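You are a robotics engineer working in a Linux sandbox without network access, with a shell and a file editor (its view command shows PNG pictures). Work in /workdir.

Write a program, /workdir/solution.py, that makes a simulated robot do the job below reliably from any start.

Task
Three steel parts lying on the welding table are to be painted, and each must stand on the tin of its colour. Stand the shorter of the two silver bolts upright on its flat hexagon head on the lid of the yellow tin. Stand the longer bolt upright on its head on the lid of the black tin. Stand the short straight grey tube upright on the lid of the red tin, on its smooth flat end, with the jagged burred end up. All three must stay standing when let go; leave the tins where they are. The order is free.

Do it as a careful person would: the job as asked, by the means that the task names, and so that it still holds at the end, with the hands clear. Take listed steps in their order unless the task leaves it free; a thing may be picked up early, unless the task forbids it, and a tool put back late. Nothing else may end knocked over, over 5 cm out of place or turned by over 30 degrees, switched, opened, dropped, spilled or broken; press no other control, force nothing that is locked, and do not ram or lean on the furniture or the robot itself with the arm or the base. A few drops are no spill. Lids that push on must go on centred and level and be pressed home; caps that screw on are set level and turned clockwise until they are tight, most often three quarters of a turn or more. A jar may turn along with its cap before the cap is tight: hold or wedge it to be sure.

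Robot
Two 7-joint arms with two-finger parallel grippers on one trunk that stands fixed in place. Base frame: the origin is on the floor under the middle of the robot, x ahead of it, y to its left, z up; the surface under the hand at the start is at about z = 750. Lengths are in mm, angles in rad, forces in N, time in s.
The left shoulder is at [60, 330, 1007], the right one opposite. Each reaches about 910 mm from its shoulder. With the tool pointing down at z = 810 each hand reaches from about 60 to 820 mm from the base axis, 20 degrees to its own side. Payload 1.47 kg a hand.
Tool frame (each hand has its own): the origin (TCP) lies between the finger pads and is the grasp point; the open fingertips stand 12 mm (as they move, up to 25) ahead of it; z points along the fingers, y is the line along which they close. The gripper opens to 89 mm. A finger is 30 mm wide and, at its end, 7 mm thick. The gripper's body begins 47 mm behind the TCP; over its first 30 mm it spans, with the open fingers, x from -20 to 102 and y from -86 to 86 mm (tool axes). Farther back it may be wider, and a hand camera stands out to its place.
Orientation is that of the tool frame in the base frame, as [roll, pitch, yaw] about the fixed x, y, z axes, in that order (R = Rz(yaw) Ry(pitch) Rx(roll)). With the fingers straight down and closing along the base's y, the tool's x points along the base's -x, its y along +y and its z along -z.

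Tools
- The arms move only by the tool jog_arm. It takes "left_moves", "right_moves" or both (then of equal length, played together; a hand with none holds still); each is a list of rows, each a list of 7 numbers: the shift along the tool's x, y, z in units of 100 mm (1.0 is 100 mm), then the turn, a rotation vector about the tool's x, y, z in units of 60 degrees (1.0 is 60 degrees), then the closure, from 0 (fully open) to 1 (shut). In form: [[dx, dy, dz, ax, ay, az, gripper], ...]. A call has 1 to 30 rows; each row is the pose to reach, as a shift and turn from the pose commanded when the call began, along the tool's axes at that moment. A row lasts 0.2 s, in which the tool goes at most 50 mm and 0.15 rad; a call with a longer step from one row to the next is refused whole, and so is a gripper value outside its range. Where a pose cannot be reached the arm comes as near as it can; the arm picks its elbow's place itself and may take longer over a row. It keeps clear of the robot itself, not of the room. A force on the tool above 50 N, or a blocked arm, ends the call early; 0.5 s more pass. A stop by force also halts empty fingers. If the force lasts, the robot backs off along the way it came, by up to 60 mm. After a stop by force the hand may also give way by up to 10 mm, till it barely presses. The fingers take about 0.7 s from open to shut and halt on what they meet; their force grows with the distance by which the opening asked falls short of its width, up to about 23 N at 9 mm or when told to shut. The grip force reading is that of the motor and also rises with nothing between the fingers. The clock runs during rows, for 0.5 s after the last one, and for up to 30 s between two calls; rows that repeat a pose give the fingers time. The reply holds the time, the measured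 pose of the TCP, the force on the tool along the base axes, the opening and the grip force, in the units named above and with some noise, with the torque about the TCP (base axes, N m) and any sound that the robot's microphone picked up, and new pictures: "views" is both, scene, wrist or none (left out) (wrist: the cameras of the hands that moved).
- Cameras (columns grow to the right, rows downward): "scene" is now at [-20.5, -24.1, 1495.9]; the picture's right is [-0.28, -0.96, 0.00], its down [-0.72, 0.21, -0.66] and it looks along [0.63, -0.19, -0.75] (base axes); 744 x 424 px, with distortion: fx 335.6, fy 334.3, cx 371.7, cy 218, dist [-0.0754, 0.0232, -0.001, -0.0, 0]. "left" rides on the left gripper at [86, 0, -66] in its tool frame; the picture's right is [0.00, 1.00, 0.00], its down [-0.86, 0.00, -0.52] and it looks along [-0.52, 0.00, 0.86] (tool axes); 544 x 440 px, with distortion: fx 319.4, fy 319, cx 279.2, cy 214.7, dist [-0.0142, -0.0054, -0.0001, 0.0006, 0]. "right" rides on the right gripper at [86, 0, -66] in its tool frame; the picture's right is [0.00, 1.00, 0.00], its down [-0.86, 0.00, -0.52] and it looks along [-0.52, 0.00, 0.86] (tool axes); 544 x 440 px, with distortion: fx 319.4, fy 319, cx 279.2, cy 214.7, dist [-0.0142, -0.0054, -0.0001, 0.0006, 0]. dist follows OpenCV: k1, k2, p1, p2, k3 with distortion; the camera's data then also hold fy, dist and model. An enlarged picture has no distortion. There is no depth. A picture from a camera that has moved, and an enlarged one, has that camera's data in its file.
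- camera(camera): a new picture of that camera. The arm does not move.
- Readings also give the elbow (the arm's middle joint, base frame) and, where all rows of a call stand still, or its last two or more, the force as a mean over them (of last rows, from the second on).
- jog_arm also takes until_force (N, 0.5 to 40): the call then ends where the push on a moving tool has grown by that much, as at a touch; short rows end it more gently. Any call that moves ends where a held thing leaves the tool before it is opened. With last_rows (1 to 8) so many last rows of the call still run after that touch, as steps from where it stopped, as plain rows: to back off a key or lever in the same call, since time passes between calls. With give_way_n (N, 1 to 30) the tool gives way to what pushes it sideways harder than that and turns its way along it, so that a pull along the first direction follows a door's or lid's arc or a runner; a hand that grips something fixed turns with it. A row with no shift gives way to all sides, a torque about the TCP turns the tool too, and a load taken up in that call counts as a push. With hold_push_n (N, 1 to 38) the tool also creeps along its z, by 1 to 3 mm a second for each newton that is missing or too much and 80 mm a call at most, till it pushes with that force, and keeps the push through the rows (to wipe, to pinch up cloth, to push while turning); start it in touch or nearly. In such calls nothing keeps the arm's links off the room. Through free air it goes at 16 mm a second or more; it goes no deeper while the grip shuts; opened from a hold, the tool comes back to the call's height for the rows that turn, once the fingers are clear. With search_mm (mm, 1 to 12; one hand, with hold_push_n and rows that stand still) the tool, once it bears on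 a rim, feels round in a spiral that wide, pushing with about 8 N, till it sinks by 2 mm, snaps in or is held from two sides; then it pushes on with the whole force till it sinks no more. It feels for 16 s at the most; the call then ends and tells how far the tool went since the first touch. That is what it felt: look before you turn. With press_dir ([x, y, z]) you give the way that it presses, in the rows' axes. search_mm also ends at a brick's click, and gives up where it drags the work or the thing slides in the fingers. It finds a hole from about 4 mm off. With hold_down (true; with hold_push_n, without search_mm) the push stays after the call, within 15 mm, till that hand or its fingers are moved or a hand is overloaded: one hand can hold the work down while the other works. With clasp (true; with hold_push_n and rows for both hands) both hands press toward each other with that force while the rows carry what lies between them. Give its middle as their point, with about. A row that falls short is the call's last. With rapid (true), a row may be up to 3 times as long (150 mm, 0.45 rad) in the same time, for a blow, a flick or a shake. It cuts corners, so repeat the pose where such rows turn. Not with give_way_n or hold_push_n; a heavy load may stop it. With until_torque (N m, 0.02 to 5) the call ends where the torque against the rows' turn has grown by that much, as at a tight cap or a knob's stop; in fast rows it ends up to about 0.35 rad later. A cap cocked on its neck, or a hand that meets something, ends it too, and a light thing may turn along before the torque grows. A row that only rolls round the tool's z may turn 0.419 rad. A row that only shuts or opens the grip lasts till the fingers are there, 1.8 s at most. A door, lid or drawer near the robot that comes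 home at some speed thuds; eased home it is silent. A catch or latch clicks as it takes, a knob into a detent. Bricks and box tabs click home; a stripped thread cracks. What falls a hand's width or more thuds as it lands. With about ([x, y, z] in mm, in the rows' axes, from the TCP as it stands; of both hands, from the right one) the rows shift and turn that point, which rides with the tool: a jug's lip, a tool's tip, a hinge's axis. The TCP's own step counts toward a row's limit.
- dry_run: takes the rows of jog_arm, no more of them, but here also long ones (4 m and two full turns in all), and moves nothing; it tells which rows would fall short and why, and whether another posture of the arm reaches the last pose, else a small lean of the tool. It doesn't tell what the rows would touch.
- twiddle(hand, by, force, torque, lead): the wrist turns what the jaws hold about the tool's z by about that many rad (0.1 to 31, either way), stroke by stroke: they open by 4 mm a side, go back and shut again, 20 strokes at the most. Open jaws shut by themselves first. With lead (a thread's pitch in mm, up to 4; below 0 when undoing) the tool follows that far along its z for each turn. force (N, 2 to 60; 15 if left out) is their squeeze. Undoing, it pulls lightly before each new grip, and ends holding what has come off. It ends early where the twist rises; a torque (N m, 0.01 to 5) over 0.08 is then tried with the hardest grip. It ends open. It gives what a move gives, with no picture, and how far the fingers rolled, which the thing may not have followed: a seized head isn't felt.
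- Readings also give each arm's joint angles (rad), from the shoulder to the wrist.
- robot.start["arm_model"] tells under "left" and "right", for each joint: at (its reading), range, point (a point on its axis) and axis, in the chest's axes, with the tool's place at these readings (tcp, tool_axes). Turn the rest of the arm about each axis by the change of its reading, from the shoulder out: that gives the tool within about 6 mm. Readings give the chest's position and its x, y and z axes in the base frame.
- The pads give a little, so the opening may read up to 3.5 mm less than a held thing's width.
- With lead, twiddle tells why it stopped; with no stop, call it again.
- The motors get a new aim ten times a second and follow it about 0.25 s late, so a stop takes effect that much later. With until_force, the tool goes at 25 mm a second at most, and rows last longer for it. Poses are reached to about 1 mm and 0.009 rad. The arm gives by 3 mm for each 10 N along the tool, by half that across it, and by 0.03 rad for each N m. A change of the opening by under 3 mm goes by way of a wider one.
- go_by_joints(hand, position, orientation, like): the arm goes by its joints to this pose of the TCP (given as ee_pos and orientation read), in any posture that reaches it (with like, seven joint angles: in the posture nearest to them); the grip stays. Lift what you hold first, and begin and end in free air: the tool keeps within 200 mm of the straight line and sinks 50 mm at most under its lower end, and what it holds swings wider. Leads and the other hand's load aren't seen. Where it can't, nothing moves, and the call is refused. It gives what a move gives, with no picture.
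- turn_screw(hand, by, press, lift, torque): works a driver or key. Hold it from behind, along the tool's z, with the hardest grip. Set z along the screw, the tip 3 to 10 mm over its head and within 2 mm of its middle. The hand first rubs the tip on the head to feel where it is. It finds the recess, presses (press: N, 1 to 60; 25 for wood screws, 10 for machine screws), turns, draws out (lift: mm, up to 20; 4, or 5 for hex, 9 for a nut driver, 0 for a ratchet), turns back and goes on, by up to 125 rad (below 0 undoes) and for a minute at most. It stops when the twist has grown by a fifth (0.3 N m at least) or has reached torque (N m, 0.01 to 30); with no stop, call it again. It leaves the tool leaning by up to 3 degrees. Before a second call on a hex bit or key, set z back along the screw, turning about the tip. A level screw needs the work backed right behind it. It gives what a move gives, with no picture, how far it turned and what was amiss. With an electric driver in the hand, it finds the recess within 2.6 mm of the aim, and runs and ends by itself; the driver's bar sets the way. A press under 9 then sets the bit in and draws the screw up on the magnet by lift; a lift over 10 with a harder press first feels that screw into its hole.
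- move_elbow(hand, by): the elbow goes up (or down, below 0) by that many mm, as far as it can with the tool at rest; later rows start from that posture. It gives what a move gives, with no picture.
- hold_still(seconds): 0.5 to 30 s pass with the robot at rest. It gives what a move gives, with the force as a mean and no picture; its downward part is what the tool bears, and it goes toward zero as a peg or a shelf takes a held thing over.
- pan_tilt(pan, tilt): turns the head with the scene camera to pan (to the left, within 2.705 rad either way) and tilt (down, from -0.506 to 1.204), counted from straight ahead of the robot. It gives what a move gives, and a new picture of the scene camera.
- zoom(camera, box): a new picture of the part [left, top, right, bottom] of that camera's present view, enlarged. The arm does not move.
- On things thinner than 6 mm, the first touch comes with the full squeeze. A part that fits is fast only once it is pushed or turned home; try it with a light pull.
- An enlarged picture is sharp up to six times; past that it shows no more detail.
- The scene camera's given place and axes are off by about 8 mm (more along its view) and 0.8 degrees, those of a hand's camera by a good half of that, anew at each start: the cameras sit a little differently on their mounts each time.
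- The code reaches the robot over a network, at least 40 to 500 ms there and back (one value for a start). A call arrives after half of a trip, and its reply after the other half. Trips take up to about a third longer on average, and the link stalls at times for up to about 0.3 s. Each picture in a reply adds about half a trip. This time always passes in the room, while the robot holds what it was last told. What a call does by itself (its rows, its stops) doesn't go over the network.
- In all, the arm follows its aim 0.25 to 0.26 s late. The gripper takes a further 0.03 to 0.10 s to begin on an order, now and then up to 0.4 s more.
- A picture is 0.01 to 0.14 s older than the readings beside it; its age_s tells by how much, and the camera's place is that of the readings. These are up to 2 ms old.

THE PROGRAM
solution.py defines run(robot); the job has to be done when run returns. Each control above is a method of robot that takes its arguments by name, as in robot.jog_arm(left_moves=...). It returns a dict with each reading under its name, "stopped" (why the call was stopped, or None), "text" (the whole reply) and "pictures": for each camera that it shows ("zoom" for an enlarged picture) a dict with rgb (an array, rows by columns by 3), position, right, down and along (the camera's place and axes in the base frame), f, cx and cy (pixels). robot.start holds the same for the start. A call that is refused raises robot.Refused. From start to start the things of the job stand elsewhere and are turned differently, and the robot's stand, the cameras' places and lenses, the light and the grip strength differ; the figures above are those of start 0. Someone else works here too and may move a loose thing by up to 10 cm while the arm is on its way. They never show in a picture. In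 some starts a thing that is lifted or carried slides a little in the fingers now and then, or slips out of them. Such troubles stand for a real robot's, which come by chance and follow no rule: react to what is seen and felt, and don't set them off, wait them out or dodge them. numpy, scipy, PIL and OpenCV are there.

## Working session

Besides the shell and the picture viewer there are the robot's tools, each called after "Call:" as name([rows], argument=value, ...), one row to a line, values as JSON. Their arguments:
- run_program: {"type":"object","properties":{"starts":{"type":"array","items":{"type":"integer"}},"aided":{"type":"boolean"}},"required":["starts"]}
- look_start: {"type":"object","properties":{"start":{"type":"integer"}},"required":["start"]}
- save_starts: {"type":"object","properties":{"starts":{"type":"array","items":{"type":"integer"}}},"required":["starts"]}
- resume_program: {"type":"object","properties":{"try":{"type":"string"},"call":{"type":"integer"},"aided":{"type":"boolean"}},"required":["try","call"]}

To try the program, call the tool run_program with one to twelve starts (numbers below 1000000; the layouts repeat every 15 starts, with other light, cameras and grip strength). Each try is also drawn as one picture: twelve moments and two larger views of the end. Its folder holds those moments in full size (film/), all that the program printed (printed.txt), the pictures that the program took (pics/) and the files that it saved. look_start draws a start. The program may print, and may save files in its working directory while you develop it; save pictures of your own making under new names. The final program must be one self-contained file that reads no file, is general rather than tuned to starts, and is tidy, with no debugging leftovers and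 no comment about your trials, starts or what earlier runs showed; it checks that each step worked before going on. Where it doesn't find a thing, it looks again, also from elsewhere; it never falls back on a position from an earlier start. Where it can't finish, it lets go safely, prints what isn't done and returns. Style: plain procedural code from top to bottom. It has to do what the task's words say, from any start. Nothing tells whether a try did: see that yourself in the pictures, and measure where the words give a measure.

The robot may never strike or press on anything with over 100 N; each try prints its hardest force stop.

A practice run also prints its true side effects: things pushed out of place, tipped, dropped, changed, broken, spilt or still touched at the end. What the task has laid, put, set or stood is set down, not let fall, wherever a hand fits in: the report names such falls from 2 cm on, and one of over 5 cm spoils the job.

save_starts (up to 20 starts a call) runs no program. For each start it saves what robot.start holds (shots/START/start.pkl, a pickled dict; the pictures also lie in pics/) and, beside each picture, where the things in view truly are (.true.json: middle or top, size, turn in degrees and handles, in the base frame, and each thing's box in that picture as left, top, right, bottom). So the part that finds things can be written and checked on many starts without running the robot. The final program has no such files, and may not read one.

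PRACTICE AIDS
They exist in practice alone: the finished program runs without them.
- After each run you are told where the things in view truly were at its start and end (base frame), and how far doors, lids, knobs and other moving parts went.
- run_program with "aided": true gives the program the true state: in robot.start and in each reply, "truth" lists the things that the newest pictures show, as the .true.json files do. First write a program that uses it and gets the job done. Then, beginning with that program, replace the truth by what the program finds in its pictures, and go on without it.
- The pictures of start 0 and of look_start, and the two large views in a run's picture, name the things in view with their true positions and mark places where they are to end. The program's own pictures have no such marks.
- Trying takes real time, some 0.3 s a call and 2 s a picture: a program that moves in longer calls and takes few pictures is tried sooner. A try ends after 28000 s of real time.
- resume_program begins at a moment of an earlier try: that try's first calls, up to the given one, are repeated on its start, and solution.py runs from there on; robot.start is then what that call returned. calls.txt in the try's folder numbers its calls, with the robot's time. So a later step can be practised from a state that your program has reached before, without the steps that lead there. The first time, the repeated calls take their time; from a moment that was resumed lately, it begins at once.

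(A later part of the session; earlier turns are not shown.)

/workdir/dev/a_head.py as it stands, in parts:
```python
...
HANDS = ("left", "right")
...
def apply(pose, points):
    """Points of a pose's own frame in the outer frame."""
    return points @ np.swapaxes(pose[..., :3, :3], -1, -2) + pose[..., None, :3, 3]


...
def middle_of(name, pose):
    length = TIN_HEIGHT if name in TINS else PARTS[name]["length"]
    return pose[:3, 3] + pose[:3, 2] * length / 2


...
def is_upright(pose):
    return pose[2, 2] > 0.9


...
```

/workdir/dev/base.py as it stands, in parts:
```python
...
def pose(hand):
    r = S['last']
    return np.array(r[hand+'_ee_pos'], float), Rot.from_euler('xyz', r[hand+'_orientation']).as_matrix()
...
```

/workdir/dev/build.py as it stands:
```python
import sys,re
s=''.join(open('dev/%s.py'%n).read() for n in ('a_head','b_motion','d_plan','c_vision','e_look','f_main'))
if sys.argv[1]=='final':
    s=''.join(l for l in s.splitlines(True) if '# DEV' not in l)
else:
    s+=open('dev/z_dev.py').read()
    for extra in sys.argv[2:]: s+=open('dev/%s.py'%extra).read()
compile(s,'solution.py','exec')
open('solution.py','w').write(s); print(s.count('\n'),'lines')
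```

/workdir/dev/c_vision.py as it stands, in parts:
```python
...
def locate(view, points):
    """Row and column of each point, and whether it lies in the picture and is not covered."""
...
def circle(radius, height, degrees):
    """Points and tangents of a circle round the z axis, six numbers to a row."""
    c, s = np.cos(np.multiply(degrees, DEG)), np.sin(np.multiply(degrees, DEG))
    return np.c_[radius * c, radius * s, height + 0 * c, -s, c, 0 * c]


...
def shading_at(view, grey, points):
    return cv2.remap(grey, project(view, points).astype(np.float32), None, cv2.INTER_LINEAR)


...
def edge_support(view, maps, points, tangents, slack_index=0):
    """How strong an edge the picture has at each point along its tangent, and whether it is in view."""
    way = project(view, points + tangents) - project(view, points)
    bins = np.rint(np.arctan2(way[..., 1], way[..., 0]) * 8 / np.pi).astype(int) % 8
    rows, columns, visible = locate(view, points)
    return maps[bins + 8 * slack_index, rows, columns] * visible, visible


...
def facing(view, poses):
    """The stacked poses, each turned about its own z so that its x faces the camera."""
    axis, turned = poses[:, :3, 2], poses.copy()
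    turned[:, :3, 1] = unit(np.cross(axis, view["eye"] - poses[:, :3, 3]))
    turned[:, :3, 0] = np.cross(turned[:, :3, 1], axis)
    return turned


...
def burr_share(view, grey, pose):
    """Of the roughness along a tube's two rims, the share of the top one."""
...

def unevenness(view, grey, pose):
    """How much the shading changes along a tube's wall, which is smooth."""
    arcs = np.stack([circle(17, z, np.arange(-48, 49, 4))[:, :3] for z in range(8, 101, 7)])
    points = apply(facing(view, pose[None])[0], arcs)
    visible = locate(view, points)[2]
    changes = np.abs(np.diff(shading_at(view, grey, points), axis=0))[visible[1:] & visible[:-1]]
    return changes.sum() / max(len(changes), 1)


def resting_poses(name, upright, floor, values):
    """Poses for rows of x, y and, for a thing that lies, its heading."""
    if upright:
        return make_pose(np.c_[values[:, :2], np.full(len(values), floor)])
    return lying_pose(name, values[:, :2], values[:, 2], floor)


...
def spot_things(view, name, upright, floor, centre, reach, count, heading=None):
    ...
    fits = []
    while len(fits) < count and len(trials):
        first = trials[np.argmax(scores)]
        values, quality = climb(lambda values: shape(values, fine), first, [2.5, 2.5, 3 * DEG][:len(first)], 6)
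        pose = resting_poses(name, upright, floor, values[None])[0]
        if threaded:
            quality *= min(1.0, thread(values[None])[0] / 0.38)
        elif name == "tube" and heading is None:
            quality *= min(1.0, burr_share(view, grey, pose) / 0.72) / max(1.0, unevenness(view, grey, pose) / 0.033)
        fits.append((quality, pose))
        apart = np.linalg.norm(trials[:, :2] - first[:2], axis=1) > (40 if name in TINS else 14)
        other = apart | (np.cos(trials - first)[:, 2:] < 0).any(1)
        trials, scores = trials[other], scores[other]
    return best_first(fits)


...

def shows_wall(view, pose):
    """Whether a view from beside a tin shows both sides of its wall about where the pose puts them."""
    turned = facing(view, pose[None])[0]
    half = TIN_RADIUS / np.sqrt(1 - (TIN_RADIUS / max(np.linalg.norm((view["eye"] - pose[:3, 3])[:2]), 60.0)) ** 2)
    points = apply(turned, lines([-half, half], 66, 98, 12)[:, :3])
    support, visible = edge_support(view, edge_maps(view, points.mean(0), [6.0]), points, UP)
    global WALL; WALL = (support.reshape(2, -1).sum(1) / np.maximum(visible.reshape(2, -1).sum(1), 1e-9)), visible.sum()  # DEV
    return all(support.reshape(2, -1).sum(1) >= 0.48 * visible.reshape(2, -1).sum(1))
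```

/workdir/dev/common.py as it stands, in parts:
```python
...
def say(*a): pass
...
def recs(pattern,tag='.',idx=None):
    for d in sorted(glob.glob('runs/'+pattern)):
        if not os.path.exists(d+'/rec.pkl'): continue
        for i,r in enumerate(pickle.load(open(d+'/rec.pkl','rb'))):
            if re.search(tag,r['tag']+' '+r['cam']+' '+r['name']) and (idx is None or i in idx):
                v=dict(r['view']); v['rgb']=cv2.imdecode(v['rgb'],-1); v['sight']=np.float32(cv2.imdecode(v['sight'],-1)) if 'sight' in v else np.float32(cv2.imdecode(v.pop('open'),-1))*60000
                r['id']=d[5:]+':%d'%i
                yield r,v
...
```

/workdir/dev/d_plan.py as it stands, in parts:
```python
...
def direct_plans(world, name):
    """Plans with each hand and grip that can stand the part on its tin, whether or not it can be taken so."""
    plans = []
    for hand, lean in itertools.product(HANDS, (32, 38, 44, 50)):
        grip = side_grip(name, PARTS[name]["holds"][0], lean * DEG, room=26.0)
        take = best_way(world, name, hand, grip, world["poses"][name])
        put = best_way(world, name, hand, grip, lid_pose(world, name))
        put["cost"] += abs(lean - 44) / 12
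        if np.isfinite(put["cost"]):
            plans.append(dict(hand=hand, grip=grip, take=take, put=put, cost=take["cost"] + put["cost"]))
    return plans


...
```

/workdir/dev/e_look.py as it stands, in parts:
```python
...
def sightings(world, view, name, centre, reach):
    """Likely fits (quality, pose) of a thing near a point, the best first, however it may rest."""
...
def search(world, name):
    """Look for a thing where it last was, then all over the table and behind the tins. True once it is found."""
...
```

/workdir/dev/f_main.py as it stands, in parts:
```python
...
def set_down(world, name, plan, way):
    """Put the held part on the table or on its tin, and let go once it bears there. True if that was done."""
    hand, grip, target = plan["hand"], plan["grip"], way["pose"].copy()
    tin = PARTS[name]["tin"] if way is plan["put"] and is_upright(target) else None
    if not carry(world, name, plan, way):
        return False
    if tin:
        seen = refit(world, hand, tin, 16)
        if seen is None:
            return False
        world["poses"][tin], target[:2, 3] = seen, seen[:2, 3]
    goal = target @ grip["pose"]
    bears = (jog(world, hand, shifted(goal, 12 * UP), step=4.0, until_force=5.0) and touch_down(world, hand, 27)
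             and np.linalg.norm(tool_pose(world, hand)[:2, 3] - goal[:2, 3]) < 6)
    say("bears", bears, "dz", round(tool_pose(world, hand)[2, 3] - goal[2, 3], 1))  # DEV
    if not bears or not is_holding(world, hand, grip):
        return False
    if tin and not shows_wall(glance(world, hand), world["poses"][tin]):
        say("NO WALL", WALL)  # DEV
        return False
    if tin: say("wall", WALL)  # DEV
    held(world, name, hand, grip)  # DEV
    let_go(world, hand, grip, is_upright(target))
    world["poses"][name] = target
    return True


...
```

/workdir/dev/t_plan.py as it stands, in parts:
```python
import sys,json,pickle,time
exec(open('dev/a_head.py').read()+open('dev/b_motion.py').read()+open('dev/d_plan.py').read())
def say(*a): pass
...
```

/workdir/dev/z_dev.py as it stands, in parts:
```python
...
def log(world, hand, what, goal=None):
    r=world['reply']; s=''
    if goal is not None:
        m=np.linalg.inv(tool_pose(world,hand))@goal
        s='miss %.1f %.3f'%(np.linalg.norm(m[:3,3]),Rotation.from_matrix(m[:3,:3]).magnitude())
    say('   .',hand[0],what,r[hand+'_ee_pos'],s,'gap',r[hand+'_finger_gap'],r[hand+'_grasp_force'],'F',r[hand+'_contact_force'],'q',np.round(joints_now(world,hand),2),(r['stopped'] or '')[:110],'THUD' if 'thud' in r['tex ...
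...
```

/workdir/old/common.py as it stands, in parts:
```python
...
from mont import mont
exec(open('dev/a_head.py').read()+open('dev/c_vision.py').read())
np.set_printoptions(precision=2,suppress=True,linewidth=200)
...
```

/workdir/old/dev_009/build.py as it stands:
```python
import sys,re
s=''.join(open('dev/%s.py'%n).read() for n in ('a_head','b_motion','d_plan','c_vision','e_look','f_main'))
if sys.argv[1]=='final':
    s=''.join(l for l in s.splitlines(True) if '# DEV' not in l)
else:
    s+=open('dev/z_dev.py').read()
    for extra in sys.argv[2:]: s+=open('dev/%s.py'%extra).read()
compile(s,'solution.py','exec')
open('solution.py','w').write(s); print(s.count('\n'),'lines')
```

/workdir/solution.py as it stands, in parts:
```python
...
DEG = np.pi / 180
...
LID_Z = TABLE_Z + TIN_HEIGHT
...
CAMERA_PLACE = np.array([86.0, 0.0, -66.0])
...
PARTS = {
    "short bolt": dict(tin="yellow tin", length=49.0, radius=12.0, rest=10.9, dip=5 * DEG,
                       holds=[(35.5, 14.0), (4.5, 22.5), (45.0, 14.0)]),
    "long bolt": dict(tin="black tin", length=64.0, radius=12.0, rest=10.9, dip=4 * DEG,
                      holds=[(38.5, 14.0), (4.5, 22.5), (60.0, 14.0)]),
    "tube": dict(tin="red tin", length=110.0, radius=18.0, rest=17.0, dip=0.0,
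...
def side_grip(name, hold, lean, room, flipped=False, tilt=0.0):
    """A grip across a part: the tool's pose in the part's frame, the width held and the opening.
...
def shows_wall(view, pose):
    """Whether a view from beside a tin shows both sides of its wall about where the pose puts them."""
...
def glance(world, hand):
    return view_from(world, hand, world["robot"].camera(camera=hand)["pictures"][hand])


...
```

View /workdir/pics/m.png

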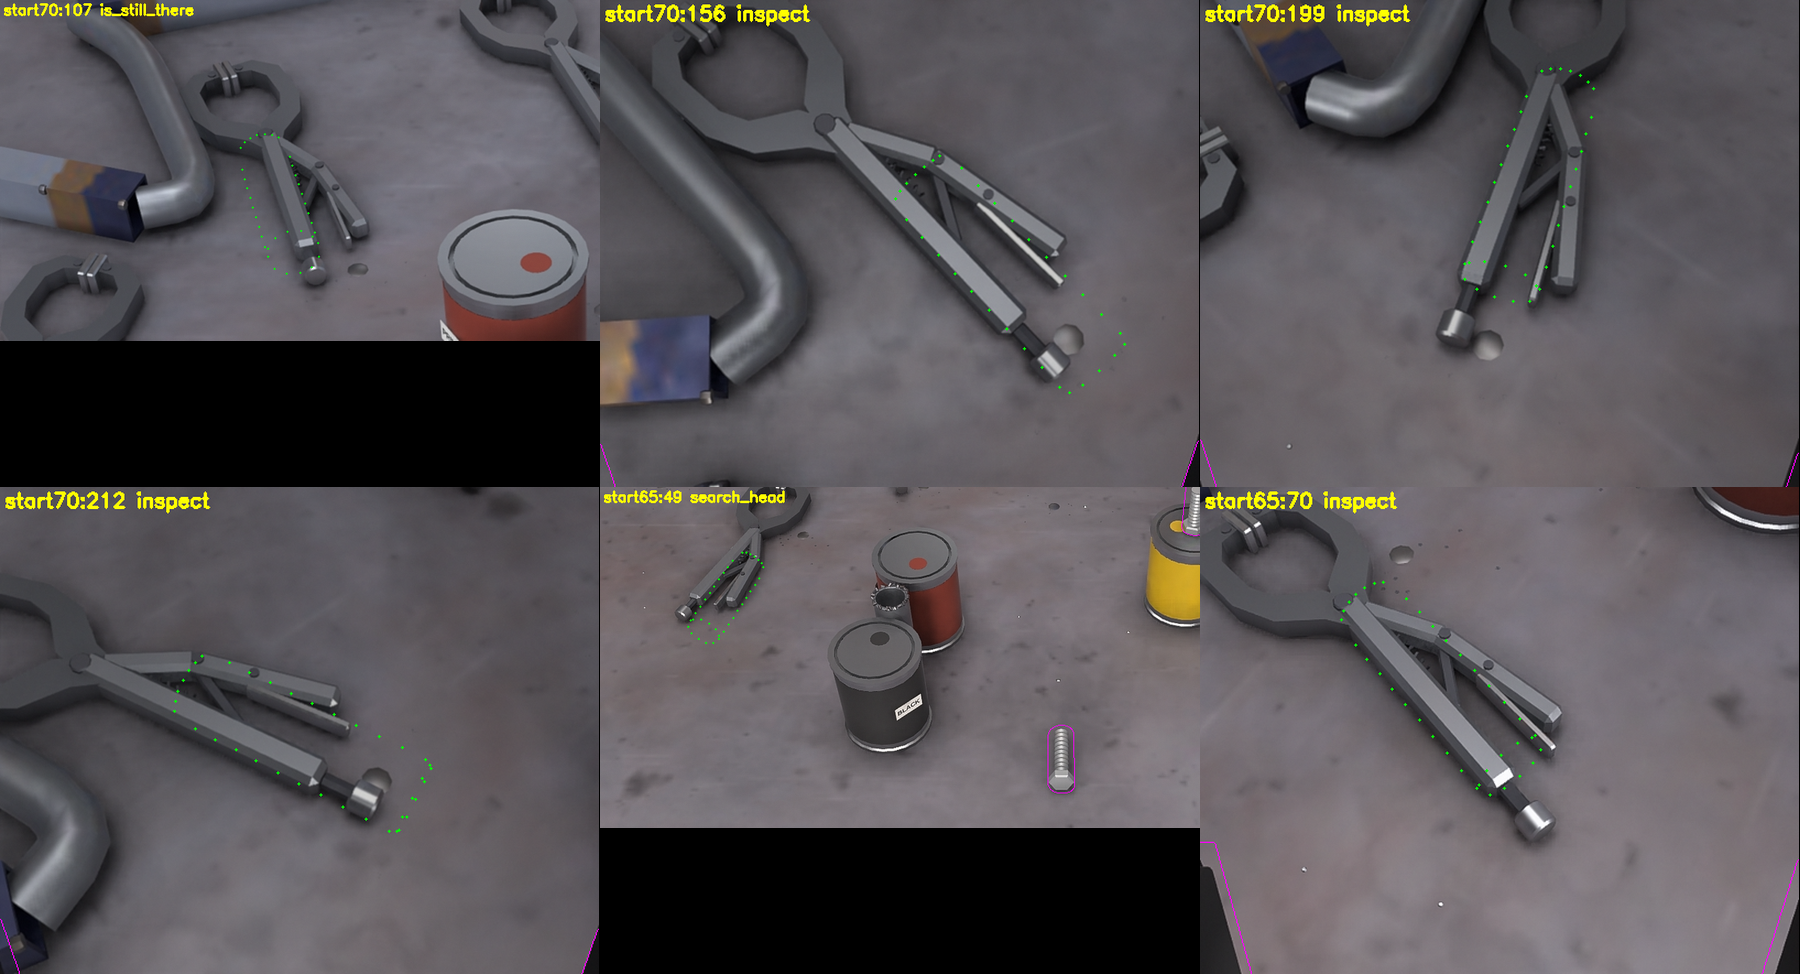

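```bash
cd /workdir; python3 - <<'E'
import re
p='dev/c_vision.py'; s=open(p).read()
a=s.index('def unevenness'); b=s.index('def resting_poses(')
s=s[:a]+'''def tube_likeness(view, grey, maps, pose):
    """From 0 to 1: how far a fit has burrs at its top only, an even wall and, if in view, a clear foot."""
    turned = facing(view, pose[None])[0]
    wall = apply(turned, np.stack([circle(17, z, np.arange(-48, 49, 4))[:, :3] for z in range(8, 101, 7)]))
    visible = locate(view, wall)[2]
    changes = np.abs(np.diff(shading_at(view, grey, wall), axis=0))[visible[1:] & visible[:-1]]
    foot = circle(17, 0, np.linspace(-60, 60, 9))
    support, visible = edge_support(view, maps, apply(turned, foot[:, :3]), foot[:, 3:] @ turned[:3, :3].T)
    marks = [burr_share(view, grey, pose) / 0.72, 1 / np.r_[changes / 0.033, 1].mean(),
             np.where(visible, support / 0.45, 1).mean()]
    return np.minimum(marks, 1).prod()


'''+s[b:]
s=s.replace('''quality *= min(1.0, burr_share(view, grey, pose) / 0.72) / max(1.0, unevenness(view, grey, pose) / 0.033)''','quality *= tube_likeness(view, grey, fine, pose)')
open(p,'w').write(s)
E
cat > dev/t_tube3.py <<'E'
exec(open('dev/common.py').read())
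from multiprocessing import Pool
cv2.setNumThreads(1)
LIKELY=0
def work(d):
    out=[]
    for r,v in recs(d,'(inspect|still|search).* tube'):
        t=r['truth'].get('tube')
        if 'still' in r['tag'] and int(r['id'].split(':')[1])%2: continue
        if 'search' in r['tag'] and d<'009': continue
        f=sightings(dict(poses=r['poses']),v,'tube',r['centre'],r['reach'])
        if not f: continue
        q,p=f[0]; err=np.linalg.norm(middle_of('tube',p)-t['centre']) if t else 999
        out.append(('true' if err<16 else 'near' if err<100 else 'false',r['tag'],is_upright(p),round(q,2),round(r['fits'][0][0],2) if r['fits'] else 0,r['id']))
    return out
ds=[d[5:] for d in sorted(glob.glob('runs/0*')) if d[5:8]>='006']
with Pool(2) as P: R=sum(P.map(work,ds,1),[])
import collections; D=collections.defaultdict(list)
for r in R: D[r[:3]].append(r[3:])
for k in sorted(D): print(k,len(D[k]),sorted(D[k],reverse=k[0]!='true')[:5])
E
time timeout 570 python3 dev/t_tube3.py
```

```text
('false', 'inspect', False) 138 [(0.29, 0.41, '018_start70:194'), (0.29, 0.37, '018_start70:155'), (0.27, 0.38, '018_start70:197'), (0.27, 0.37, '018_start70:215'), (0.23, 0.42, '018_start70:218')]
('false', 'inspect', True) 51 [(0.21, 0.42, '018_start65:71'), (0.19, 0.42, '018_start65:84'), (0.18, 0.46, '018_start65:76'), (0.17, 0.47, '018_start65:154'), (0.17, 0.44, '018_start70:47')]
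('false', 'is_still_there', False) 14 [(0.11, 0.39, '018_start70:136'), (0.11, 0.38, '018_start70:122'), (0.11, 0.34, '018_start70:210'), (0.1, 0.37, '018_start70:192'), (0.1, 0.36, '018_start70:150')]
('false', 'is_still_there', True) 1 [(0.29, 0.57, '007_start34:74')]
('false', 'search_hands', False) 2 [(0.16, 0.37, '018_start70:165'), (0.12, 0.38, '018_start70:161')]
('false', 'search_head', False) 14 [(0.36, 0.36, '013_start49:43'), (0.28, 0.38, '009_start57:15'), (0.27, 0.33, '009_start57:16'), (0.23, 0.27, '009_start61:12'), (0.22, 0.34, '013_start49:42')]
('false', 'search_head', True) 4 [(0.21, 0.38, '018_start70:154'), (0.2, 0.38, '018_start70:235'), (0.19, 0.39, '018_start70:196'), (0.17, 0.38, '018_start70:214')]
('near', 'is_still_there', False) 1 [(0.16, 0.54, '018_start66:108')]
('near', 'search_head', False) 1 [(0.12, 0.33, '018_start65:49')]
('true', 'inspect', False) 84 [(0.62, 0.62, '018_start71:86'), (0.63, 0.63, '006_start12:36'), (0.64, 0.63, '008_start45:82'), (0.64, 0.64, '008_start45:56'), (0.64, 0.64, '008_start45:65')]
('true', 'inspect', True) 13 [(0.57, 0.57, '018_start66:155'), (0.59, 0.59, '009_start52:117'), (0.62, 0.62, '018_start63:86'), (0.63, 0.63, '008_start50:63'), (0.63, 0.63, '009_start58:44')]
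('true', 'is_still_there', False) 104 [(0.56, 0.56, '018_start66:118'), (0.56, 0.56, '018_start66:38'), (0.56, 0.56, '018_start66:64'), (0.56, 0.56, '018_start66:72'), (0.57, 0.57, '018_start66:56')]
('true', 'is_still_there', True) 49 [(0.55, 0.55, '013_start49:254'), (0.57, 0.57, '018_start66:154'), (0.59, 0.59, '007_start44:68'), (0.59, 0.61, '009_start49:144'), (0.6, 0.59, '007_start44:106')]
('true', 'search_head', False) 44 [(0.38, 0.5, '009_start57:88'), (0.39, 0.63, '018_start73:69'), (0.42, 0.42, '009_start58:10'), (0.42, 0.42, '018_start73:6'), (0.44, 0.44, '018_start66:10')]
('true', 'search_head', True) 7 [(0.55, 0.55, '009_start52:116'), (0.55, 0.55, '010_start54:12'), (0.57, 0.57, '009_start58:43'), (0.57, 0.57, '018_start63:85'), (0.57, 0.57, '018_start76:97')]
real	6m36.154s
user	12m11.370s
sys	0m12.491s
```

```bash
cd /workdir; python3 - <<'E'
p='dev/d_plan.py'; s=open(p).read()
s=s.replace('''    plans = []
    for hand, lean in itertools.product(HANDS, (32, 38, 44, 50)):
''','''    plans, leans = [], (32, 38, 44, 50, 70, 85) if is_upright(world["poses"][name]) else (32, 38, 44, 50)
    for hand, lean in itertools.product(HANDS, leans):
''')
open(p,'w').write(s)
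E
python3 dev/build.py dev; grep -n -E " (25[89]|26[0-6])\.[0-9]" runs/018_start65/calls.txt | cut -c1-150; echo; grep -n -E " (79|8[0-4])\.[0-9]" runs/018_start70/calls.txt | cut -c1-150; cat dev/t_plan.py | head -40
```

```text
1385 lines
135:135 258.0 s jog_arm
136:136 259.2 s jog_arm
137:137 261.2 s jog_arm
138:138 263.0 s jog_arm
139:139 266.1 s go_by_joints
140:140 266.4 s zoom
141:141 266.9 s zoom

45:45 79.2 s jog_arm
46:46 81.2 s jog_arm
47:47 82.9 s jog_arm
48:48 84.9 s go_by_joints
import sys,json,pickle,time
exec(open('dev/a_head.py').read()+open('dev/b_motion.py').read()+open('dev/d_plan.py').read())
def say(*a): pass
NAMES={'40 mm hex bolt':'short bolt','55 mm hex bolt':'long bolt','tube stub':'tube','black enamel tin':'black tin','yellow enamel tin':'yellow tin','primer tin':'red tin'}
np.set_printoptions(precision=2,suppress=True,linewidth=200)
def load(s):
    d=pickle.load(open(f'shots/{s}/start.pkl','rb'))
    w=dict(poses={},arms={h:read_arm(d,h) for h in HANDS},shunned={h:[] for h in HANDS},attempts={n:0 for n in PARTS})
    for t in json.load(open(f'shots/{s}/pics/000_scene.true.json'))['things']:
        n=NAMES.get(t['name'])
        if n in PARTS: w['poses'][n]=lying_pose(n,t['centre'][:2],np.pi*(n=='tube'))
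        elif n: w['poses'][n]=make_pose([*t['centre'][:2],750])
    w['first places']={n:middle_of(n,p)[:2] for n,p in w['poses'].items()}
    return w
def route(w,n,p):
    h=p['hand']; g=p['grip']; arm=w['arms'][h]
    a=shifted(p['take']['pose']@g['pose'],40*UP); b=shifted(p['put']['pose']@g['pose'],40*UP)
    q,ok=inverse(arm,np.stack([a,b]),np.stack([p['take']['joints'],p['put']['joints']]))
    w['reply']={h+'_orientation':Rotation.from_matrix(a[:3,:3]).as_euler('xyz'),h+'_ee_pos':a[:3,3],h+'_joint angles':q[0],h+'_finger_gap':g['width']}
    load=part_spheres(n); load[:,:3]=apply(np.linalg.inv(g['pose']),load[:,:3])
    old=w['poses'].pop(n); r=plan_route(w,h,b,q[1],load,True); w['poses'][n]=old
    if r is None: return 'NO ROUTE'
    T=r[0][:,:3,3]; qq,okk=inverse(arm,*r)
    return 'ok%s lvl %s zmax %d edge %d'%(ok.all(),(round(T[0,2]),round(T[-1,2]-b[2,3]),len(T),int((~okk).sum()),round(float(np.abs(np.diff(qq,axis=0)).max()),2),round(float(qq[:,5].min()),2)),T[:,2].max(),T[:,0].min()-w['first places']['tube'][0]+120)
if __name__=='__main__':
  for s in map(int,sys.argv[1:]):
    w=load(s)
    for n in sorted(PARTS,key=lambda n:-w['poses'][PARTS[n]['tin']][0,3]):
        for k in range(3):
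            t0=time.time(); p=plan_move(w,n); w['attempts'][n]+=1
            if p is None: print(s,n,'NONE'); break
            up=is_upright(p['put']['pose']); g=p['grip']
            print(s,n[:5].ljust(5),p['hand'][0],'STAND' if up else 'lay  ','lean %3d w%d'%(np.degrees(np.arcsin(-g['pose'][2,2])),g['width']),'c %.1f/%.1f'%(p['take']['cost'],p['cost']),'dq',np.round(p['put']['joints']-p['take']['joints'],1)[4:],'q',p['put']['joints'].round(1)[[2,4,5,6]],
               'dir %d'%np.degrees(heading_of(p['put']['pose']@g['pose'])) if up else 'to %s %d'%((middle_of(n,p['put']['pose'])-middle_of(n,w['poses'][n]))[:2].round(),np.degrees(heading_of(p['put']['pose']))),route(w,n,p),'%.0fs'%(time.time()-t0))
            w['poses'][n]=p['put']['pose']
            if up: break
```

Call:
resume_program(try="018_start65", call=139, aided=true)

```text
start 65: the program ran to its end; ended at 597 s after 163 calls; force stops 0; side effects: bolt was dropped, not set down; stub was dropped, not set down; picture: runs/019_start65/film.png
truly, at the start (base frame, mm): 40 mm hex bolt middle [554.0, -140.0, 759.0], turned -90.0 degrees; yellow enamel tin middle [790.0, -134.0, 800.0], turned 37.0 degrees; 55 mm hex bolt middle [562.0, 0.0, 759.0], turned -90.0 degrees; black enamel tin middle [620.0, 171.0, 800.0], turned -46.0 degrees; tube stub middle [465.0, 180.0, 767.0], turned -90.0 degrees; primer tin middle [749.0, 147.0, 800.0], turned 165.0 degrees
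truly, at the end (base frame, mm): 40 mm hex bolt middle [790.0, -135.0, 874.0], turned -46.0 degrees; yellow enamel tin middle [790.0, -134.0, 800.0], turned 37.0 degrees; 55 mm hex bolt middle [616.0, 175.0, 882.0], turned -80.0 degrees; black enamel tin middle [616.0, 172.0, 800.0], turned -46.0 degrees; tube stub middle [747.0, 148.0, 905.0], turned -30.0 degrees; primer tin middle [749.0, 147.0, 800.0], turned 165.0 degrees
truly, parts that move: locking pliers lever turns from 0 (shut) to 30 (open) degrees: 0 at the start, 0 to 0 on the way, 0 at the end; locking pliers lever turns from 0 (shut) to 30 (open) degrees: 0 at the start, 0 to 0 on the way, 0 at the end; locking pliers lever turns from 0 (shut) to 30 (open) degrees: 0 at the start, 0 to 0 on the way, 0 at the end; tube tote handle turns from 0 (shut) to 95 (open) degrees: 0 at the start, 0 to 0 on the way, 0 at the end; locking pliers lever turns from 0 (shut) to 30 (open) degrees: 0 at the start, 0 to 0 on the way, 0 at the end
clock 592 real 692 {'PLAN': 4, 'LOST': 1, 'FAILED': 2, 'REFUSED': 0}
```

Call:
resume_program(try="018_start70", call=48, aided=true)

```text
start 70: the program ran to its end; ended at 427 s after 195 calls; force stops 0; side effects: none; picture: runs/020_start70/film.png
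truly, at the start (base frame, mm): 40 mm hex bolt middle [454.0, -140.0, 759.0], turned -90.0 degrees; yellow enamel tin middle [691.0, -132.0, 800.0], turned 40.0 degrees; 55 mm hex bolt middle [462.0, 0.0, 759.0], turned -90.0 degrees; black enamel tin middle [630.0, 52.0, 800.0], turned 110.0 degrees; tube stub middle [365.0, 180.0, 767.0], turned -90.0 degrees; primer tin middle [785.0, 60.0, 800.0], turned -147.0 degrees
truly, at the end (base frame, mm): 40 mm hex bolt middle [691.0, -131.0, 874.0], turned -126.0 degrees; yellow enamel tin middle [691.0, -132.0, 800.0], turned 40.0 degrees; 55 mm hex bolt middle [631.0, 53.0, 882.0], turned 96.0 degrees; black enamel tin middle [630.0, 52.0, 800.0], turned 110.0 degrees; tube stub middle [785.0, 60.0, 905.0], turned -70.0 degrees; primer tin middle [785.0, 60.0, 800.0], turned -147.0 degrees; tube handle middle [634.0, -385.0, 764.0], turned -148.0 degrees
truly, parts that move: locking pliers lever turns from 0 (shut) to 30 (open) degrees: 0 at the start, 0 to 0 on the way, 0 at the end; locking pliers lever turns from 0 (shut) to 30 (open) degrees: 0 at the start, 0 to 0 on the way, 0 at the end; locking pliers lever turns from 0 (shut) to 30 (open) degrees: 0 at the start, 0 to 0 on the way, 0 at the end; locking pliers lever turns from 0 (shut) to 30 (open) degrees: 0 at the start, 0 to 0 on the way, 0 at the end
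clock 423 real 860 {'PLAN': 6, 'LOST': 3, 'FAILED': 0, 'REFUSED': 0}
```

```bash
cd /workdir; grep -E "tube|PLAN|LOST|FAILED|wall|WALL|bears|held" runs/019_start65/log.txt | cut -c1-180; echo; grep -E "tube|PLAN|LOST|FAILED" runs/020_start70/log.txt | cut -c1-160 | head -30
```

```text
 291.7 #6 search_head scene tube 0.18 [721 158] 179 lid; 0.17 [727 127] 121 lid  TRUE [675 162 805] yaw -173 tilt 0
 291.7 #7 search_head scene tube 0.37 [322 265] -88; 0.29 [277  92] 178  TRUE [675 162 805] yaw -173 tilt 0
 291.7 #8 search_head scene tube 0.11 [589 184] -22 lid; 0.10 [1136   21] -152  TRUE [675 162 805] yaw -173 tilt 0
 291.7 #9 search_head scene tube 0.15 [ 664 -433] 15; 0.11 [ 844 -360] -137  TRUE [675 162 805] yaw -173 tilt 0
 291.7 #10 search_head scene tube 0.41 [824 384] 162; 0.19 [729 127] 124 lid  TRUE [675 162 805] yaw -173 tilt 0
 291.7 #11 search_head scene tube 0.13 [ 320 -648] 89; 0.12 [ 297 -550] up  TRUE [675 162 805] yaw -173 tilt 0
 291.7 #12 search_head scene tube 0.12 [220 120] 1; 0.11 [195 123] up  TRUE [675 162 805] yaw -173 tilt 0
 291.7 #13 search_head scene tube 0.23 [818 -87] -116 lid; 0.17 [ 696 -447] 31  TRUE [675 162 805] yaw -173 tilt 0
 291.7 #14 search_head scene tube 0.18 [923 646] -54; 0.11 [590 184] -21 lid  TRUE [675 162 805] yaw -173 tilt 0
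 343.3 #15 inspect left tube 0.23 [783 390] -25; 0.15 [832 368] up  TRUE [675 162 805] yaw -173 tilt 0
 348.2 #16 inspect left tube 0.14 [796 343] up; 0.12 [836 387] -21  TRUE [675 162 805] yaw -173 tilt 0
 353.2 #17 inspect left tube 0.22 [346 212] 89; 0.21 [346 316] -90  TRUE [675 162 805] yaw -173 tilt 0
 356.8 #18 inspect left tube 0.06 [285 314] 149; 0.02 [317 293] up  TRUE [675 162 805] yaw -173 tilt 0
 361.2 #19 search_hands left tube 0.31 [682 144] 112; 0.24 [652 132] 179 lid  TRUE [675 162 805] yaw -173 tilt 0
 365.9 #20 inspect left tube 0.11 [767 138] 124 lid; 0.10 [651 152] up  TRUE [675 162 805] yaw -173 tilt 0
 370.1 #21 inspect left tube 0.44 [678 165] up; 0.37 [627 214] -35 lid  TRUE [675 162 805] yaw -173 tilt 0
 378.1 #22 inspect left tube 0.64 [676 161] up; 0.18 [727 103] -167 lid  TRUE [675 162 805] yaw -173 tilt 0
 404.8 == PLAN tube left STAND lean 85 w34 cost 12.8 [676 161] up -> [748 148] up lid
 438.9 bears True dz 0.6
 438.9 NO WALL (array([0.77, 0.36]), 24)
 438.9 SET DOWN FAILED
 438.9 SET DOWN FAILED
 440.9 LOST tube [749. 146. 922.]
 448.7 #33 search_head scene tube 0.61 [750 144] up lid; 0.39 [931 174] 5  TRUE [750 146 905] yaw -29 tilt 0
 458.9 #34 inspect right tube 0.66 [748 147] up lid; 0.28 [714 126] up  TRUE [750 146 905] yaw -29 tilt 0
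 463.0 == PLAN tube right STAND lean 44 w34 cost 0.0 [748 147] up lid -> [749 147] up lid
 491.8 bears True dz 0.3
 491.8 wall (array([0.82, 0.82]), 24)
 491.8 held tube [ 1.   0.5 -0.3] tilt 0
 499.7 #41 is_still_there scene tube 0.62 [747 147] up lid; 0.28 [724 118] up  TRUE [747 148 905] yaw -30 tilt 0
 499.7 == PLAN long bolt right lay lean 0 w14 cost 1.2 [562   0] 0 -> [562   0] -59
 536.3 bears True dz 1.6
 542.9 #49 is_still_there scene tube 0.63 [748 147] up lid; 0.29 [724 118] up  TRUE [747 148 905] yaw -30 tilt 0
 542.9 == PLAN long bolt right STAND lean 44 w14 cost 0.0 [562   0] -59 -> [616 172] up lid
 584.7 bears True dz -1.1
 584.7 wall (array([0.83, 0.88]), 24)
 584.7 held long bolt [1.3 0.3 1.1] tilt 1
 592.7 #58 is_still_there scene tube 0.61 [749 146] up lid; 0.27 [723 119] up  TRUE [747 148 905] yaw -30 tilt 0

 108.5 #6 search_head scene tube 0.13 [730 -95] -96 lid; 0.13 [746   2] up  TRUE [350 407 767] yaw -150 tilt 90
 108.5 #7 search_head scene tube 0.28 [236 258] -96; 0.27 [166 141] up  TRUE [350 407 767] yaw -150 tilt 90
 108.5 #8 search_head scene tube 0.08 [946 225] 16; 0.07 [619  65] 94 lid  TRUE [350 407 767] yaw -150 tilt 90
 108.5 #9 search_head scene tube 0.23 [731 -94] -95 lid; 0.19 [ 729 -114] -88 lid  TRUE [350 407 767] yaw -150 tilt 90
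 108.5 #10 search_head scene tube 0.05 [701 388] -40; 0.03 [570 621] up  TRUE [350 407 767] yaw -150 tilt 90
 108.5 #11 search_head scene tube 0.38 [ 157 -498] 72; 0.27 [ 541 -378] -158  TRUE [350 407 767] yaw -150 tilt 90
 108.5 #12 search_head scene tube 0.64 [349 411] -60; 0.64 [349 411] -60  TRUE [350 407 767] yaw -150 tilt 90
 142.5 #13 inspect left tube 0.63 [350 407] -60; 0.63 [350 407] -60  TRUE [350 407 767] yaw -150 tilt 90
 159.0 == PLAN tube left STAND lean 44 w34 cost 0.7 [350 407] -60 -> [785  60] up lid
 173.0 #18 refit18 left tube 0.58 [350 406] -60; 0.37 [343 403] -56  TRUE [350 407 767] yaw -150 tilt 90
 180.7 #19 refit8 left tube 0.30 [350 407] -60; 0.27 [338 427] -59  TRUE [350 407 767] yaw -150 tilt 90
 197.9 held tube [ 1.6 -0.5 -1.1] tilt 1
 205.1 #24 is_still_there scene tube 0.67 [788  59] up lid; 0.35 [792  60] up lid  TRUE [785  60 905] yaw -70 tilt 0
 205.1 == PLAN short bolt right STAND lean 38 w14 cost 1.8 [ 455 -140] 0 -> [ 691 -133] up lid
 250.9 #33 is_still_there scene tube 0.66 [788  59] up lid; 0.28 [793  60] up lid  TRUE [785  60 905] yaw -70 tilt 0
 250.9 == PLAN long bolt right lay lean 0 w14 cost 0.8 [462   1] 0 -> [402   1] -19
 277.4 LOST long bolt [468.  -0. 817.]
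 284.1 #41 is_still_there scene tube 0.67 [788  59] up lid; 0.30 [794  60] up lid  TRUE [785  60 905] yaw -70 tilt 0
 297.6 == PLAN long bolt right lay lean 0 w14 cost 0.8 [468   5] -11 -> [402   1] -19
 320.8 LOST long bolt [476.   4. 817.]
 326.3 #50 is_still_there scene tube 0.67 [788  59] up lid; 0.31 [793  60] up lid  TRUE [785  60 905] yaw -70 tilt 0
 338.9 == PLAN long bolt right lay lean 0 w14 cost 1.0 [474  -8] -2 -> [402   1] -19
 362.8 LOST long bolt [457.  -4. 817.]
 368.9 #59 is_still_there scene tube 0.66 [788  59] up lid; 0.33 [794  59] up lid  TRUE [785  60 905] yaw -70 tilt 0
 381.3 == PLAN long bolt left STAND lean 31 w14 cost 5.9 [464 -10] 24 -> [630  50] up lid
 423.3 #69 is_still_there scene tube 0.66 [788  59] up lid; 0.32 [792  59] up lid  TRUE [785  60 905] yaw -70 tilt 0
```

```bash
cd /workdir; awk '($1>266 && $1<280)||($1>310 && $1<322)||($1>352 && $1<364)' runs/020_start70/log.txt | cut -c1-250; grep -h LOST runs/00[6-9]*/log.txt runs/01[1-8]*/log.txt | wc -l
```

```text
 267.7    . r jog 4 [467.9, -0.5, 820.8] miss 0.7 0.002 gap 28.2 0.0 F [0.3, -0.1, 0.1] q [ 0.63  0.4   0.04  1.94  0.04  0.85 -2.5 ]  
 270.1    . r jog 9 [469.0, -0.2, 779.2] miss 0.8 0.007 gap 28.2 0.1 F [-0.4, -0.4, -0.2] q [ 0.62  0.48  0.05  1.96  0.04  0.75 -2.51]  
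 272.4    . r jog 18 [468.1, -0.4, 776.2] miss 11.0 0.000 gap 28.2 0.0 F [-0.7, 0.2, 0.6] q [ 0.62  0.49  0.05  1.96  0.03  0.74 -2.51] stopped in row 8 (right hand): the force on the tool changed by as much as was asked; the commanded pose now l 
 273.2    . r jog 1 [469.3, -0.2, 777.1] miss 1.2 0.005 gap 28.2 0.1 F [-0.1, -0.7, -0.1] q [ 0.62  0.49  0.05  1.96  0.04  0.75 -2.5 ]  
 273.2 #37 refit8 right long bolt 0.58 [463   0] 0; 0.35 [477   2] -5  TRUE [462   0 759] yaw -90 tilt 94
 275.4    . r fingers [469.2, -0.2, 777.1]  gap 13.9 27.9 F [-0.8, 0.4, 0.9] q [ 0.62  0.49  0.05  1.96  0.04  0.75 -2.5 ]  
 275.4 route 30 [817. 815.]
 276.5    . r jog 2 [468.5, -1.3, 816.8] miss 1.3 0.000 gap 0.0 22.3 F [0.4, 0.2, -0.2] q [ 0.61  0.41  0.06  1.95  0.03  0.84 -2.5 ]  
 277.4    . r jog 4 [468.0, -0.2, 817.1] miss 59.1 0.343 gap 0.0 21.7 F [-0.1, 0.0, 1.3] q [ 0.61  0.41  0.06  1.95  0.03  0.84 -2.49] stopped in row 2 (right hand): the held thing left the tool; the commanded pose is now the measured one 
 277.4 LOST long bolt [468.  -0. 817.]
 279.5    . r fingers [468.8, -0.7, 816.9]  gap 27.8 0.1 F [0.3, -0.2, -0.1] q [ 0.61  0.41  0.06  1.95  0.03  0.84 -2.49]  
 310.9    . r jog 3 [475.1, 3.2, 820.3] miss 0.7 0.003 gap 28.5 0.1 F [-0.2, -0.4, 0.4] q [ 0.61  0.42  0.05  1.92  0.04  0.85 -2.32]  
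 313.3    . r jog 9 [474.6, 2.7, 779.5] miss 0.2 0.003 gap 28.5 0.0 F [0.2, 0.2, -0.3] q [ 0.6   0.5   0.06  1.94  0.03  0.75 -2.32]  
 315.5    . r jog 18 [474.4, 2.7, 775.9] miss 10.4 0.001 gap 28.5 0.1 F [0.0, 0.5, -0.1] q [ 0.6   0.5   0.06  1.94  0.03  0.74 -2.32] stopped in row 8 (right hand): the force on the tool changed by as much as was asked; the commanded pose now l 
 316.5    . r jog 1 [475.0, 2.9, 777.2] miss 0.5 0.002 gap 28.5 0.1 F [0.0, 1.0, 0.2] q [ 0.6   0.5   0.06  1.94  0.03  0.75 -2.32]  
 316.5 #46 refit8 right long bolt 0.54 [467   4] -10; 0.30 [482   3] -17  TRUE [468   4 759] yaw -95 tilt 93
 318.6    . r fingers [475.1, 2.6, 777.2]  gap 14.2 27.6 F [-0.7, -0.3, 0.1] q [ 0.6   0.5   0.07  1.94  0.04  0.74 -2.33]  
 318.6 route 30 [817. 815.]
 320.8    . r jog 2 [475.5, 3.5, 817.2] miss 1.0 0.002 gap 0.0 22.4 F [-0.3, -0.1, -0.4] q [ 0.59  0.43  0.08  1.93  0.04  0.83 -2.32] stopped in row 2 (right hand): the held thing left the tool; the commanded pose is now the measured one 
 320.8 LOST long bolt [476.   4. 817.]
 353.0    . r jog 4 [481.6, -9.1, 821.0] miss 0.8 0.002 gap 28.3 0.0 F [-0.2, -0.7, 0.6] q [ 0.62  0.42  0.01  1.92  0.05  0.86 -2.5 ]  
 355.4    . r jog 9 [480.6, -8.5, 778.4] miss 1.3 0.007 gap 28.3 0.1 F [0.5, 0.1, -0.5] q [ 0.61  0.5   0.03  1.94  0.05  0.76 -2.51]  
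 357.5    . r jog 18 [480.9, -8.4, 776.1] miss 11.7 0.002 gap 28.3 0.4 F [-0.2, -1.0, 0.2] q [ 0.61  0.5   0.03  1.94  0.05  0.75 -2.51] stopped in row 7 (right hand): the force on the tool changed by as much as was asked; the commanded pose now l 
 358.3    . r jog 1 [480.8, -8.5, 777.1] miss 0.8 0.004 gap 28.3 0.1 F [-1.0, -0.1, -0.6] q [ 0.62  0.5   0.02  1.93  0.04  0.76 -2.5 ]  
 358.3 #55 refit8 right long bolt 0.59 [475  -8] -1; 0.32 [491  -7] -7  TRUE [475  -8 759] yaw -92 tilt 93
 360.5    . r fingers [481.1, -9.0, 777.2]  gap 14.0 28.3 F [0.1, -0.3, -0.5] q [ 0.61  0.5   0.02  1.93  0.04  0.76 -2.5 ]  
 360.5 route 30 [817. 815.]
 361.6    . r jog 2 [481.4, -8.5, 817.5] miss 0.7 0.002 gap 14.0 0.0 F [0.4, 0.6, -0.3] q [ 0.61  0.43  0.03  1.92  0.04  0.86 -2.49]  
 362.8    . r jog 4 [457.1, -4.3, 816.7] miss 48.2 0.209 gap 0.3 21.5 F [-0.1, -0.1, -0.1] q [ 0.63  0.38  0.04  2.    0.05  0.81 -2.37] stopped in row 3 (right hand): the held thing left the tool; the commanded pose is now the measured one 
 362.8 LOST long bolt [457.  -4. 817.]
139
```

```bash
cd /workdir; cat > /tmp/b.py <<'E'
import glob,re,collections
C=collections.Counter()
for f in sorted(glob.glob('runs/0*/log.txt')):
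    if f[5:8]<'006': continue
    s=open(f).read(); out=[]
    for blk in s.split('== PLAN ')[1:]:
        h=blk.split('\n')[0]; kind=('T' if h.startswith('tube') else h[0])+('S' if 'STAND' in h else 'l')
        res='inj' if 'INJECT' in blk else 'tf' if 'TAKE FAILED' in blk else 'LOST' if 'LOST' in blk else 'ok'
        C[kind,res]+=1
        if res in('ok','LOST'): out.append(kind+('!' if res=='LOST' else ''))
    print(f[5:-8],' '.join(out))
for k in sorted(C): print(k,C[k])
E
python3 /tmp/b.py
```

```text
006_start0 sl sS! sS! sS TS ll lS
006_start1 lS sS TS! TS
006_start12 lS Tl! TS sS
006_start2 sl sS ll lS TS
006_start3 ll! lS! lS! ll lS sl! sl sS! sS TS! TS
006_start5 sl sS TS ll lS
006_start6 ll lS sl sS TS
006_start9 sl! sl sS! sS ll! ll lS TS! TS
007_start34 sl sS ll lS TS
007_start37 sl sS! sS ll lS TS! TS
007_start38 ll lS TS sS sS sS! sS
007_start40 TS sS sS ll lS
007_start41 sS lS lS TS
007_start43 sl sS! sS! sS TS lS! lS! lS
007_start44 ll! lS! lS TS sl sS! sl! sS
008_start45 sl sS TS! Tl! Tl TS! TS ll lS! lS
008_start46 lS! lS! ll lS sS Tl! TS! TS! TS
008_start47 sl sS sS ll lS TS
008_start48 ll lS lS! lS! ll! lS sl sS! sS! sS TS! Tl TS
008_start50 sl sS TS ll ll lS
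008_start51 ll sl sS TS
008_start55 TS sS ll ll lS
008_start56 sS ll lS TS
009_start49 sl sS ll TS
009_start52 sl sS sS ll ll lS TS
009_start53 ll ll lS TS! TS sl sS! sS! sS! sS! sS sS! sl sS
009_start54 sl! sl sS! sS ll! lS! ll TS! TS
009_start57 ll lS Tl TS sS
009_start58 sl sS TS ll lS
009_start59 ll lS! lS! TS sl sS! sS! sS sS
009_start61 lS! sS! sl sS TS
010_start54 ll ll! ll lS
011_start0 
011_start14 
011_start2 
011_start7 
012_start59 ll ll lS Tl TS
013_start49 ll! ll ll ll ll ll ll ll ll ll ll ll ll ll ll ll ll ll ll ll ll ll ll Tl TS
018_start62 sl sl sS ll ll lS Tl TS
018_start63 ll ll lS sl sS TS
018_start65 sl sl sS
018_start66 ll! ll lS! lS sl! sl! sl! sl sl sS TS! TS
018_start70 TS!
018_start71 sl sl sS ll lS TS
018_start73 sl sS! sl! sS! sS TS lS
018_start76 ll! lS sS TS! Tl TS! TS
019_start65 TS! TS ll lS
020_start70 TS sS ll! ll! ll! lS
('TS', 'LOST') 16
('TS', 'inj') 23
('TS', 'ok') 41
('TS', 'tf') 1
('Tl', 'LOST') 3
('Tl', 'ok') 7
('Tl', 'tf') 26
('lS', 'LOST') 15
('lS', 'inj') 21
('lS', 'ok') 38
('lS', 'tf') 4
('ll', 'LOST') 12
('ll', 'ok') 62
('ll', 'tf') 5
('sS', 'LOST') 22
('sS', 'inj') 24
('sS', 'ok') 46
('sS', 'tf') 4
('sl', 'LOST') 8
('sl', 'ok') 33
('sl', 'tf') 4
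```

```bash
cd /workdir; grep -H " held " runs/00[6-9]*/log.txt runs/0[12]*/log.txt | grep tilt | python3 -c "
import sys,re,numpy as np
R=[]
for l in sys.stdin:
    m=re.search(r'\[(.*)\] tilt (\S+)',l); v=np.array(m[1].split(),float); R.append((float(m[2]) if m[2]!='None' else 0,np.linalg.norm(v),l.strip()))
print(len(R))
for r in sorted(R,reverse=True)[:8]: print(r[2])
print()
for r in sorted(R,key=lambda r:-r[1])[:8]: print(r[2])
"; grep -h "bears" runs/00[6-9]*/log.txt runs/0[12]*/log.txt | awk '{print $3,$5}' | sort -k2 -n | (head -8; echo; tail -8)
```

```text
117
runs/006_start9/log.txt: 231.1 held short bolt [ 1.  -0.2  0.6] tilt 4
runs/007_start38/log.txt: 113.8 held long bolt [ 2.  -1.1 -5.9] tilt 3
runs/018_start73/log.txt: 269.7 held short bolt [ 1.1 -0.5 -3.6] tilt 3
runs/018_start73/log.txt: 444.9 held long bolt [ 1.1 -1.5 -1.1] tilt 3
runs/006_start12/log.txt: 197.8 held short bolt [1.2 0.2 1.7] tilt 3
runs/006_start3/log.txt: 227.1 held long bolt [1.5 0.7 0.6] tilt 3
runs/009_start61/log.txt: 770.6 held short bolt [ 0.7 -1.5  0.1] tilt 3
runs/018_start66/log.txt: 605.9 held short bolt [ 1.4 -0.   0.2] tilt 3

runs/008_start48/log.txt: 179.0 held long bolt [ 64.1  11.4 144.6] tilt 1
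runs/008_start51/log.txt: 267.9 held short bolt [-0.8  1.9 45.1] tilt 1
runs/008_start56/log.txt: 134.5 held short bolt [-4.6  2.9 44.6] tilt 1
runs/008_start48/log.txt: 336.2 held long bolt [ 8.  -5.9 42.5] tilt 1
runs/008_start50/log.txt: 252.5 held tube [ 0.9 -3.9 42.9] tilt 0
runs/008_start46/log.txt: 288.0 held long bolt [ 0.4 -1.7 42.5] tilt 1
runs/008_start50/log.txt: 406.0 held long bolt [-0.5 -4.3 41.8] tilt 1
runs/008_start55/log.txt: 585.9 held long bolt [-0.3  0.8 41.9] tilt 1
False -9.2
False -9.1
False -9.0
True -3.2
True -2.6
True -2.3
True -2.1
True -2.1
```

```bash
cd /workdir; grep -h "bears" runs/00[6-9]*/log.txt runs/0[12]*/log.txt | awk '{print $3,$5}' | sort -k2 -n | tail -8; python3 - <<'E'
p='dev/c_vision.py'; s=open(p).read()
print(s[s.index('def shows_wall'):])
E
```

```text
True 3.9
True 4.1
True 4.6
True 5.2
True 6.8
False 12.7
False 41.0
False 41.3
def shows_wall(view, pose):
    """Whether a view from beside a tin shows both sides of its wall about where the pose puts them."""
    turned = facing(view, pose[None])[0]
    half = TIN_RADIUS / np.sqrt(1 - (TIN_RADIUS / max(np.linalg.norm((view["eye"] - pose[:3, 3])[:2]), 60.0)) ** 2)
    points = apply(turned, lines([-half, half], 66, 98, 12)[:, :3])
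    support, visible = edge_support(view, edge_maps(view, points.mean(0), [6.0]), points, UP)
    global WALL; WALL = (support.reshape(2, -1).sum(1) / np.maximum(visible.reshape(2, -1).sum(1), 1e-9)), visible.sum()  # DEV
    return all(support.reshape(2, -1).sum(1) >= 0.48 * visible.reshape(2, -1).sum(1))
```

```bash
cd /workdir; python3 - <<'E'
p='dev/f_main.py'; s=open(p).read()
s=s.replace('''    if tin and not shows_wall(glance(world, hand), world["poses"][tin]):
''','''    sees_wall = tin and apply(goal, CAMERA_PLACE[None])[0, 2] < LID_Z + 80
    if sees_wall and not shows_wall(glance(world, hand), world["poses"][tin]):
''')
s=s.replace('''    if tin: say("wall", WALL)  # DEV''','''    if sees_wall: say("wall", WALL)  # DEV''')
s=s.replace('sees_wall','beside_tin')
open(p,'w').write(s)
exec(open('dev/common.py').read())
for n in PARTS:
    print(n,[(l,round(apply(side_grip(n,PARTS[n]['holds'][0],l*DEG,26)['pose'],CAMERA_PLACE[None])[0,2])) for l in (32,38,44,50,70,85)])
E
mkdir -p old/dev_020 && cp dev/*.py old/dev_020/; python3 dev/build.py final; python3 -m pyflakes solution.py 2>&1 | head; awk 'length>120{print FILENAME": "FNR": "length}' solution.py; grep -n -E "say\(|log\(world|note\(|DEV|global " solution.py
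python3 - <<'E'
import ast,collections,builtins
s=open('/workdir/solution.py').read(); t=ast.parse(s)
uses=collections.Counter(n.id for n in ast.walk(t) if isinstance(n,ast.Name) and isinstance(n.ctx,ast.Load))
defs=[n.name for n in ast.walk(t) if isinstance(n,ast.FunctionDef)]+[x.id for n in t.body if isinstance(n,ast.Assign) for tg in n.targets for x in ast.walk(tg) if isinstance(x,ast.Name)]
print('unused',[d for d in defs if not uses[d]])
for f in t.body:
    if isinstance(f,ast.FunctionDef):
        st={n.id for n in ast.walk(f) if isinstance(n,ast.Name) and isinstance(n.ctx,ast.Store)}|{a.arg for n in ast.walk(f) if isinstance(n,ast.arguments) for a in n.args+[x for x in (n.vararg,n.kwarg) if x]}
        ld={n.id for n in ast.walk(f) if isinstance(n,ast.Name) and isinstance(n.ctx,ast.Load)}
        if st-ld-{'_'}: print(f.name,'unused',st-ld-{'_'})
        und=ld-st-set(defs)-set(dir(builtins))-{'np','cv2','Rotation','itertools','Counter'}
        if und: print(f.name,'UNDEFINED',und)
E
```

```text
short bolt [(32, 3), (38, 14), (44, 26), (50, 38), (70, 77), (85, 104)]
long bolt [(32, 6), (38, 17), (44, 29), (50, 41), (70, 80), (85, 107)]
tube [(32, 29), (38, 41), (44, 53), (50, 64), (70, 103), (85, 130)]
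1313 lines
python3.13: No module named pyflakes
unused ['run']
```

```bash
cd /workdir; sed -i 's/CAMERA_PLACE\[None\])\[0, 2\] < LID_Z + 80/CAMERA_PLACE[None])[0, 2] < LID_Z + 70/' dev/f_main.py; python3 dev/build.py final; grep -n "beside_tin" solution.py
```

```text
1313 lines
1211:    beside_tin = tin and apply(goal, CAMERA_PLACE[None])[0, 2] < LID_Z + 70
1212:    if beside_tin and not shows_wall(glance(world, hand), world["poses"][tin]):
```

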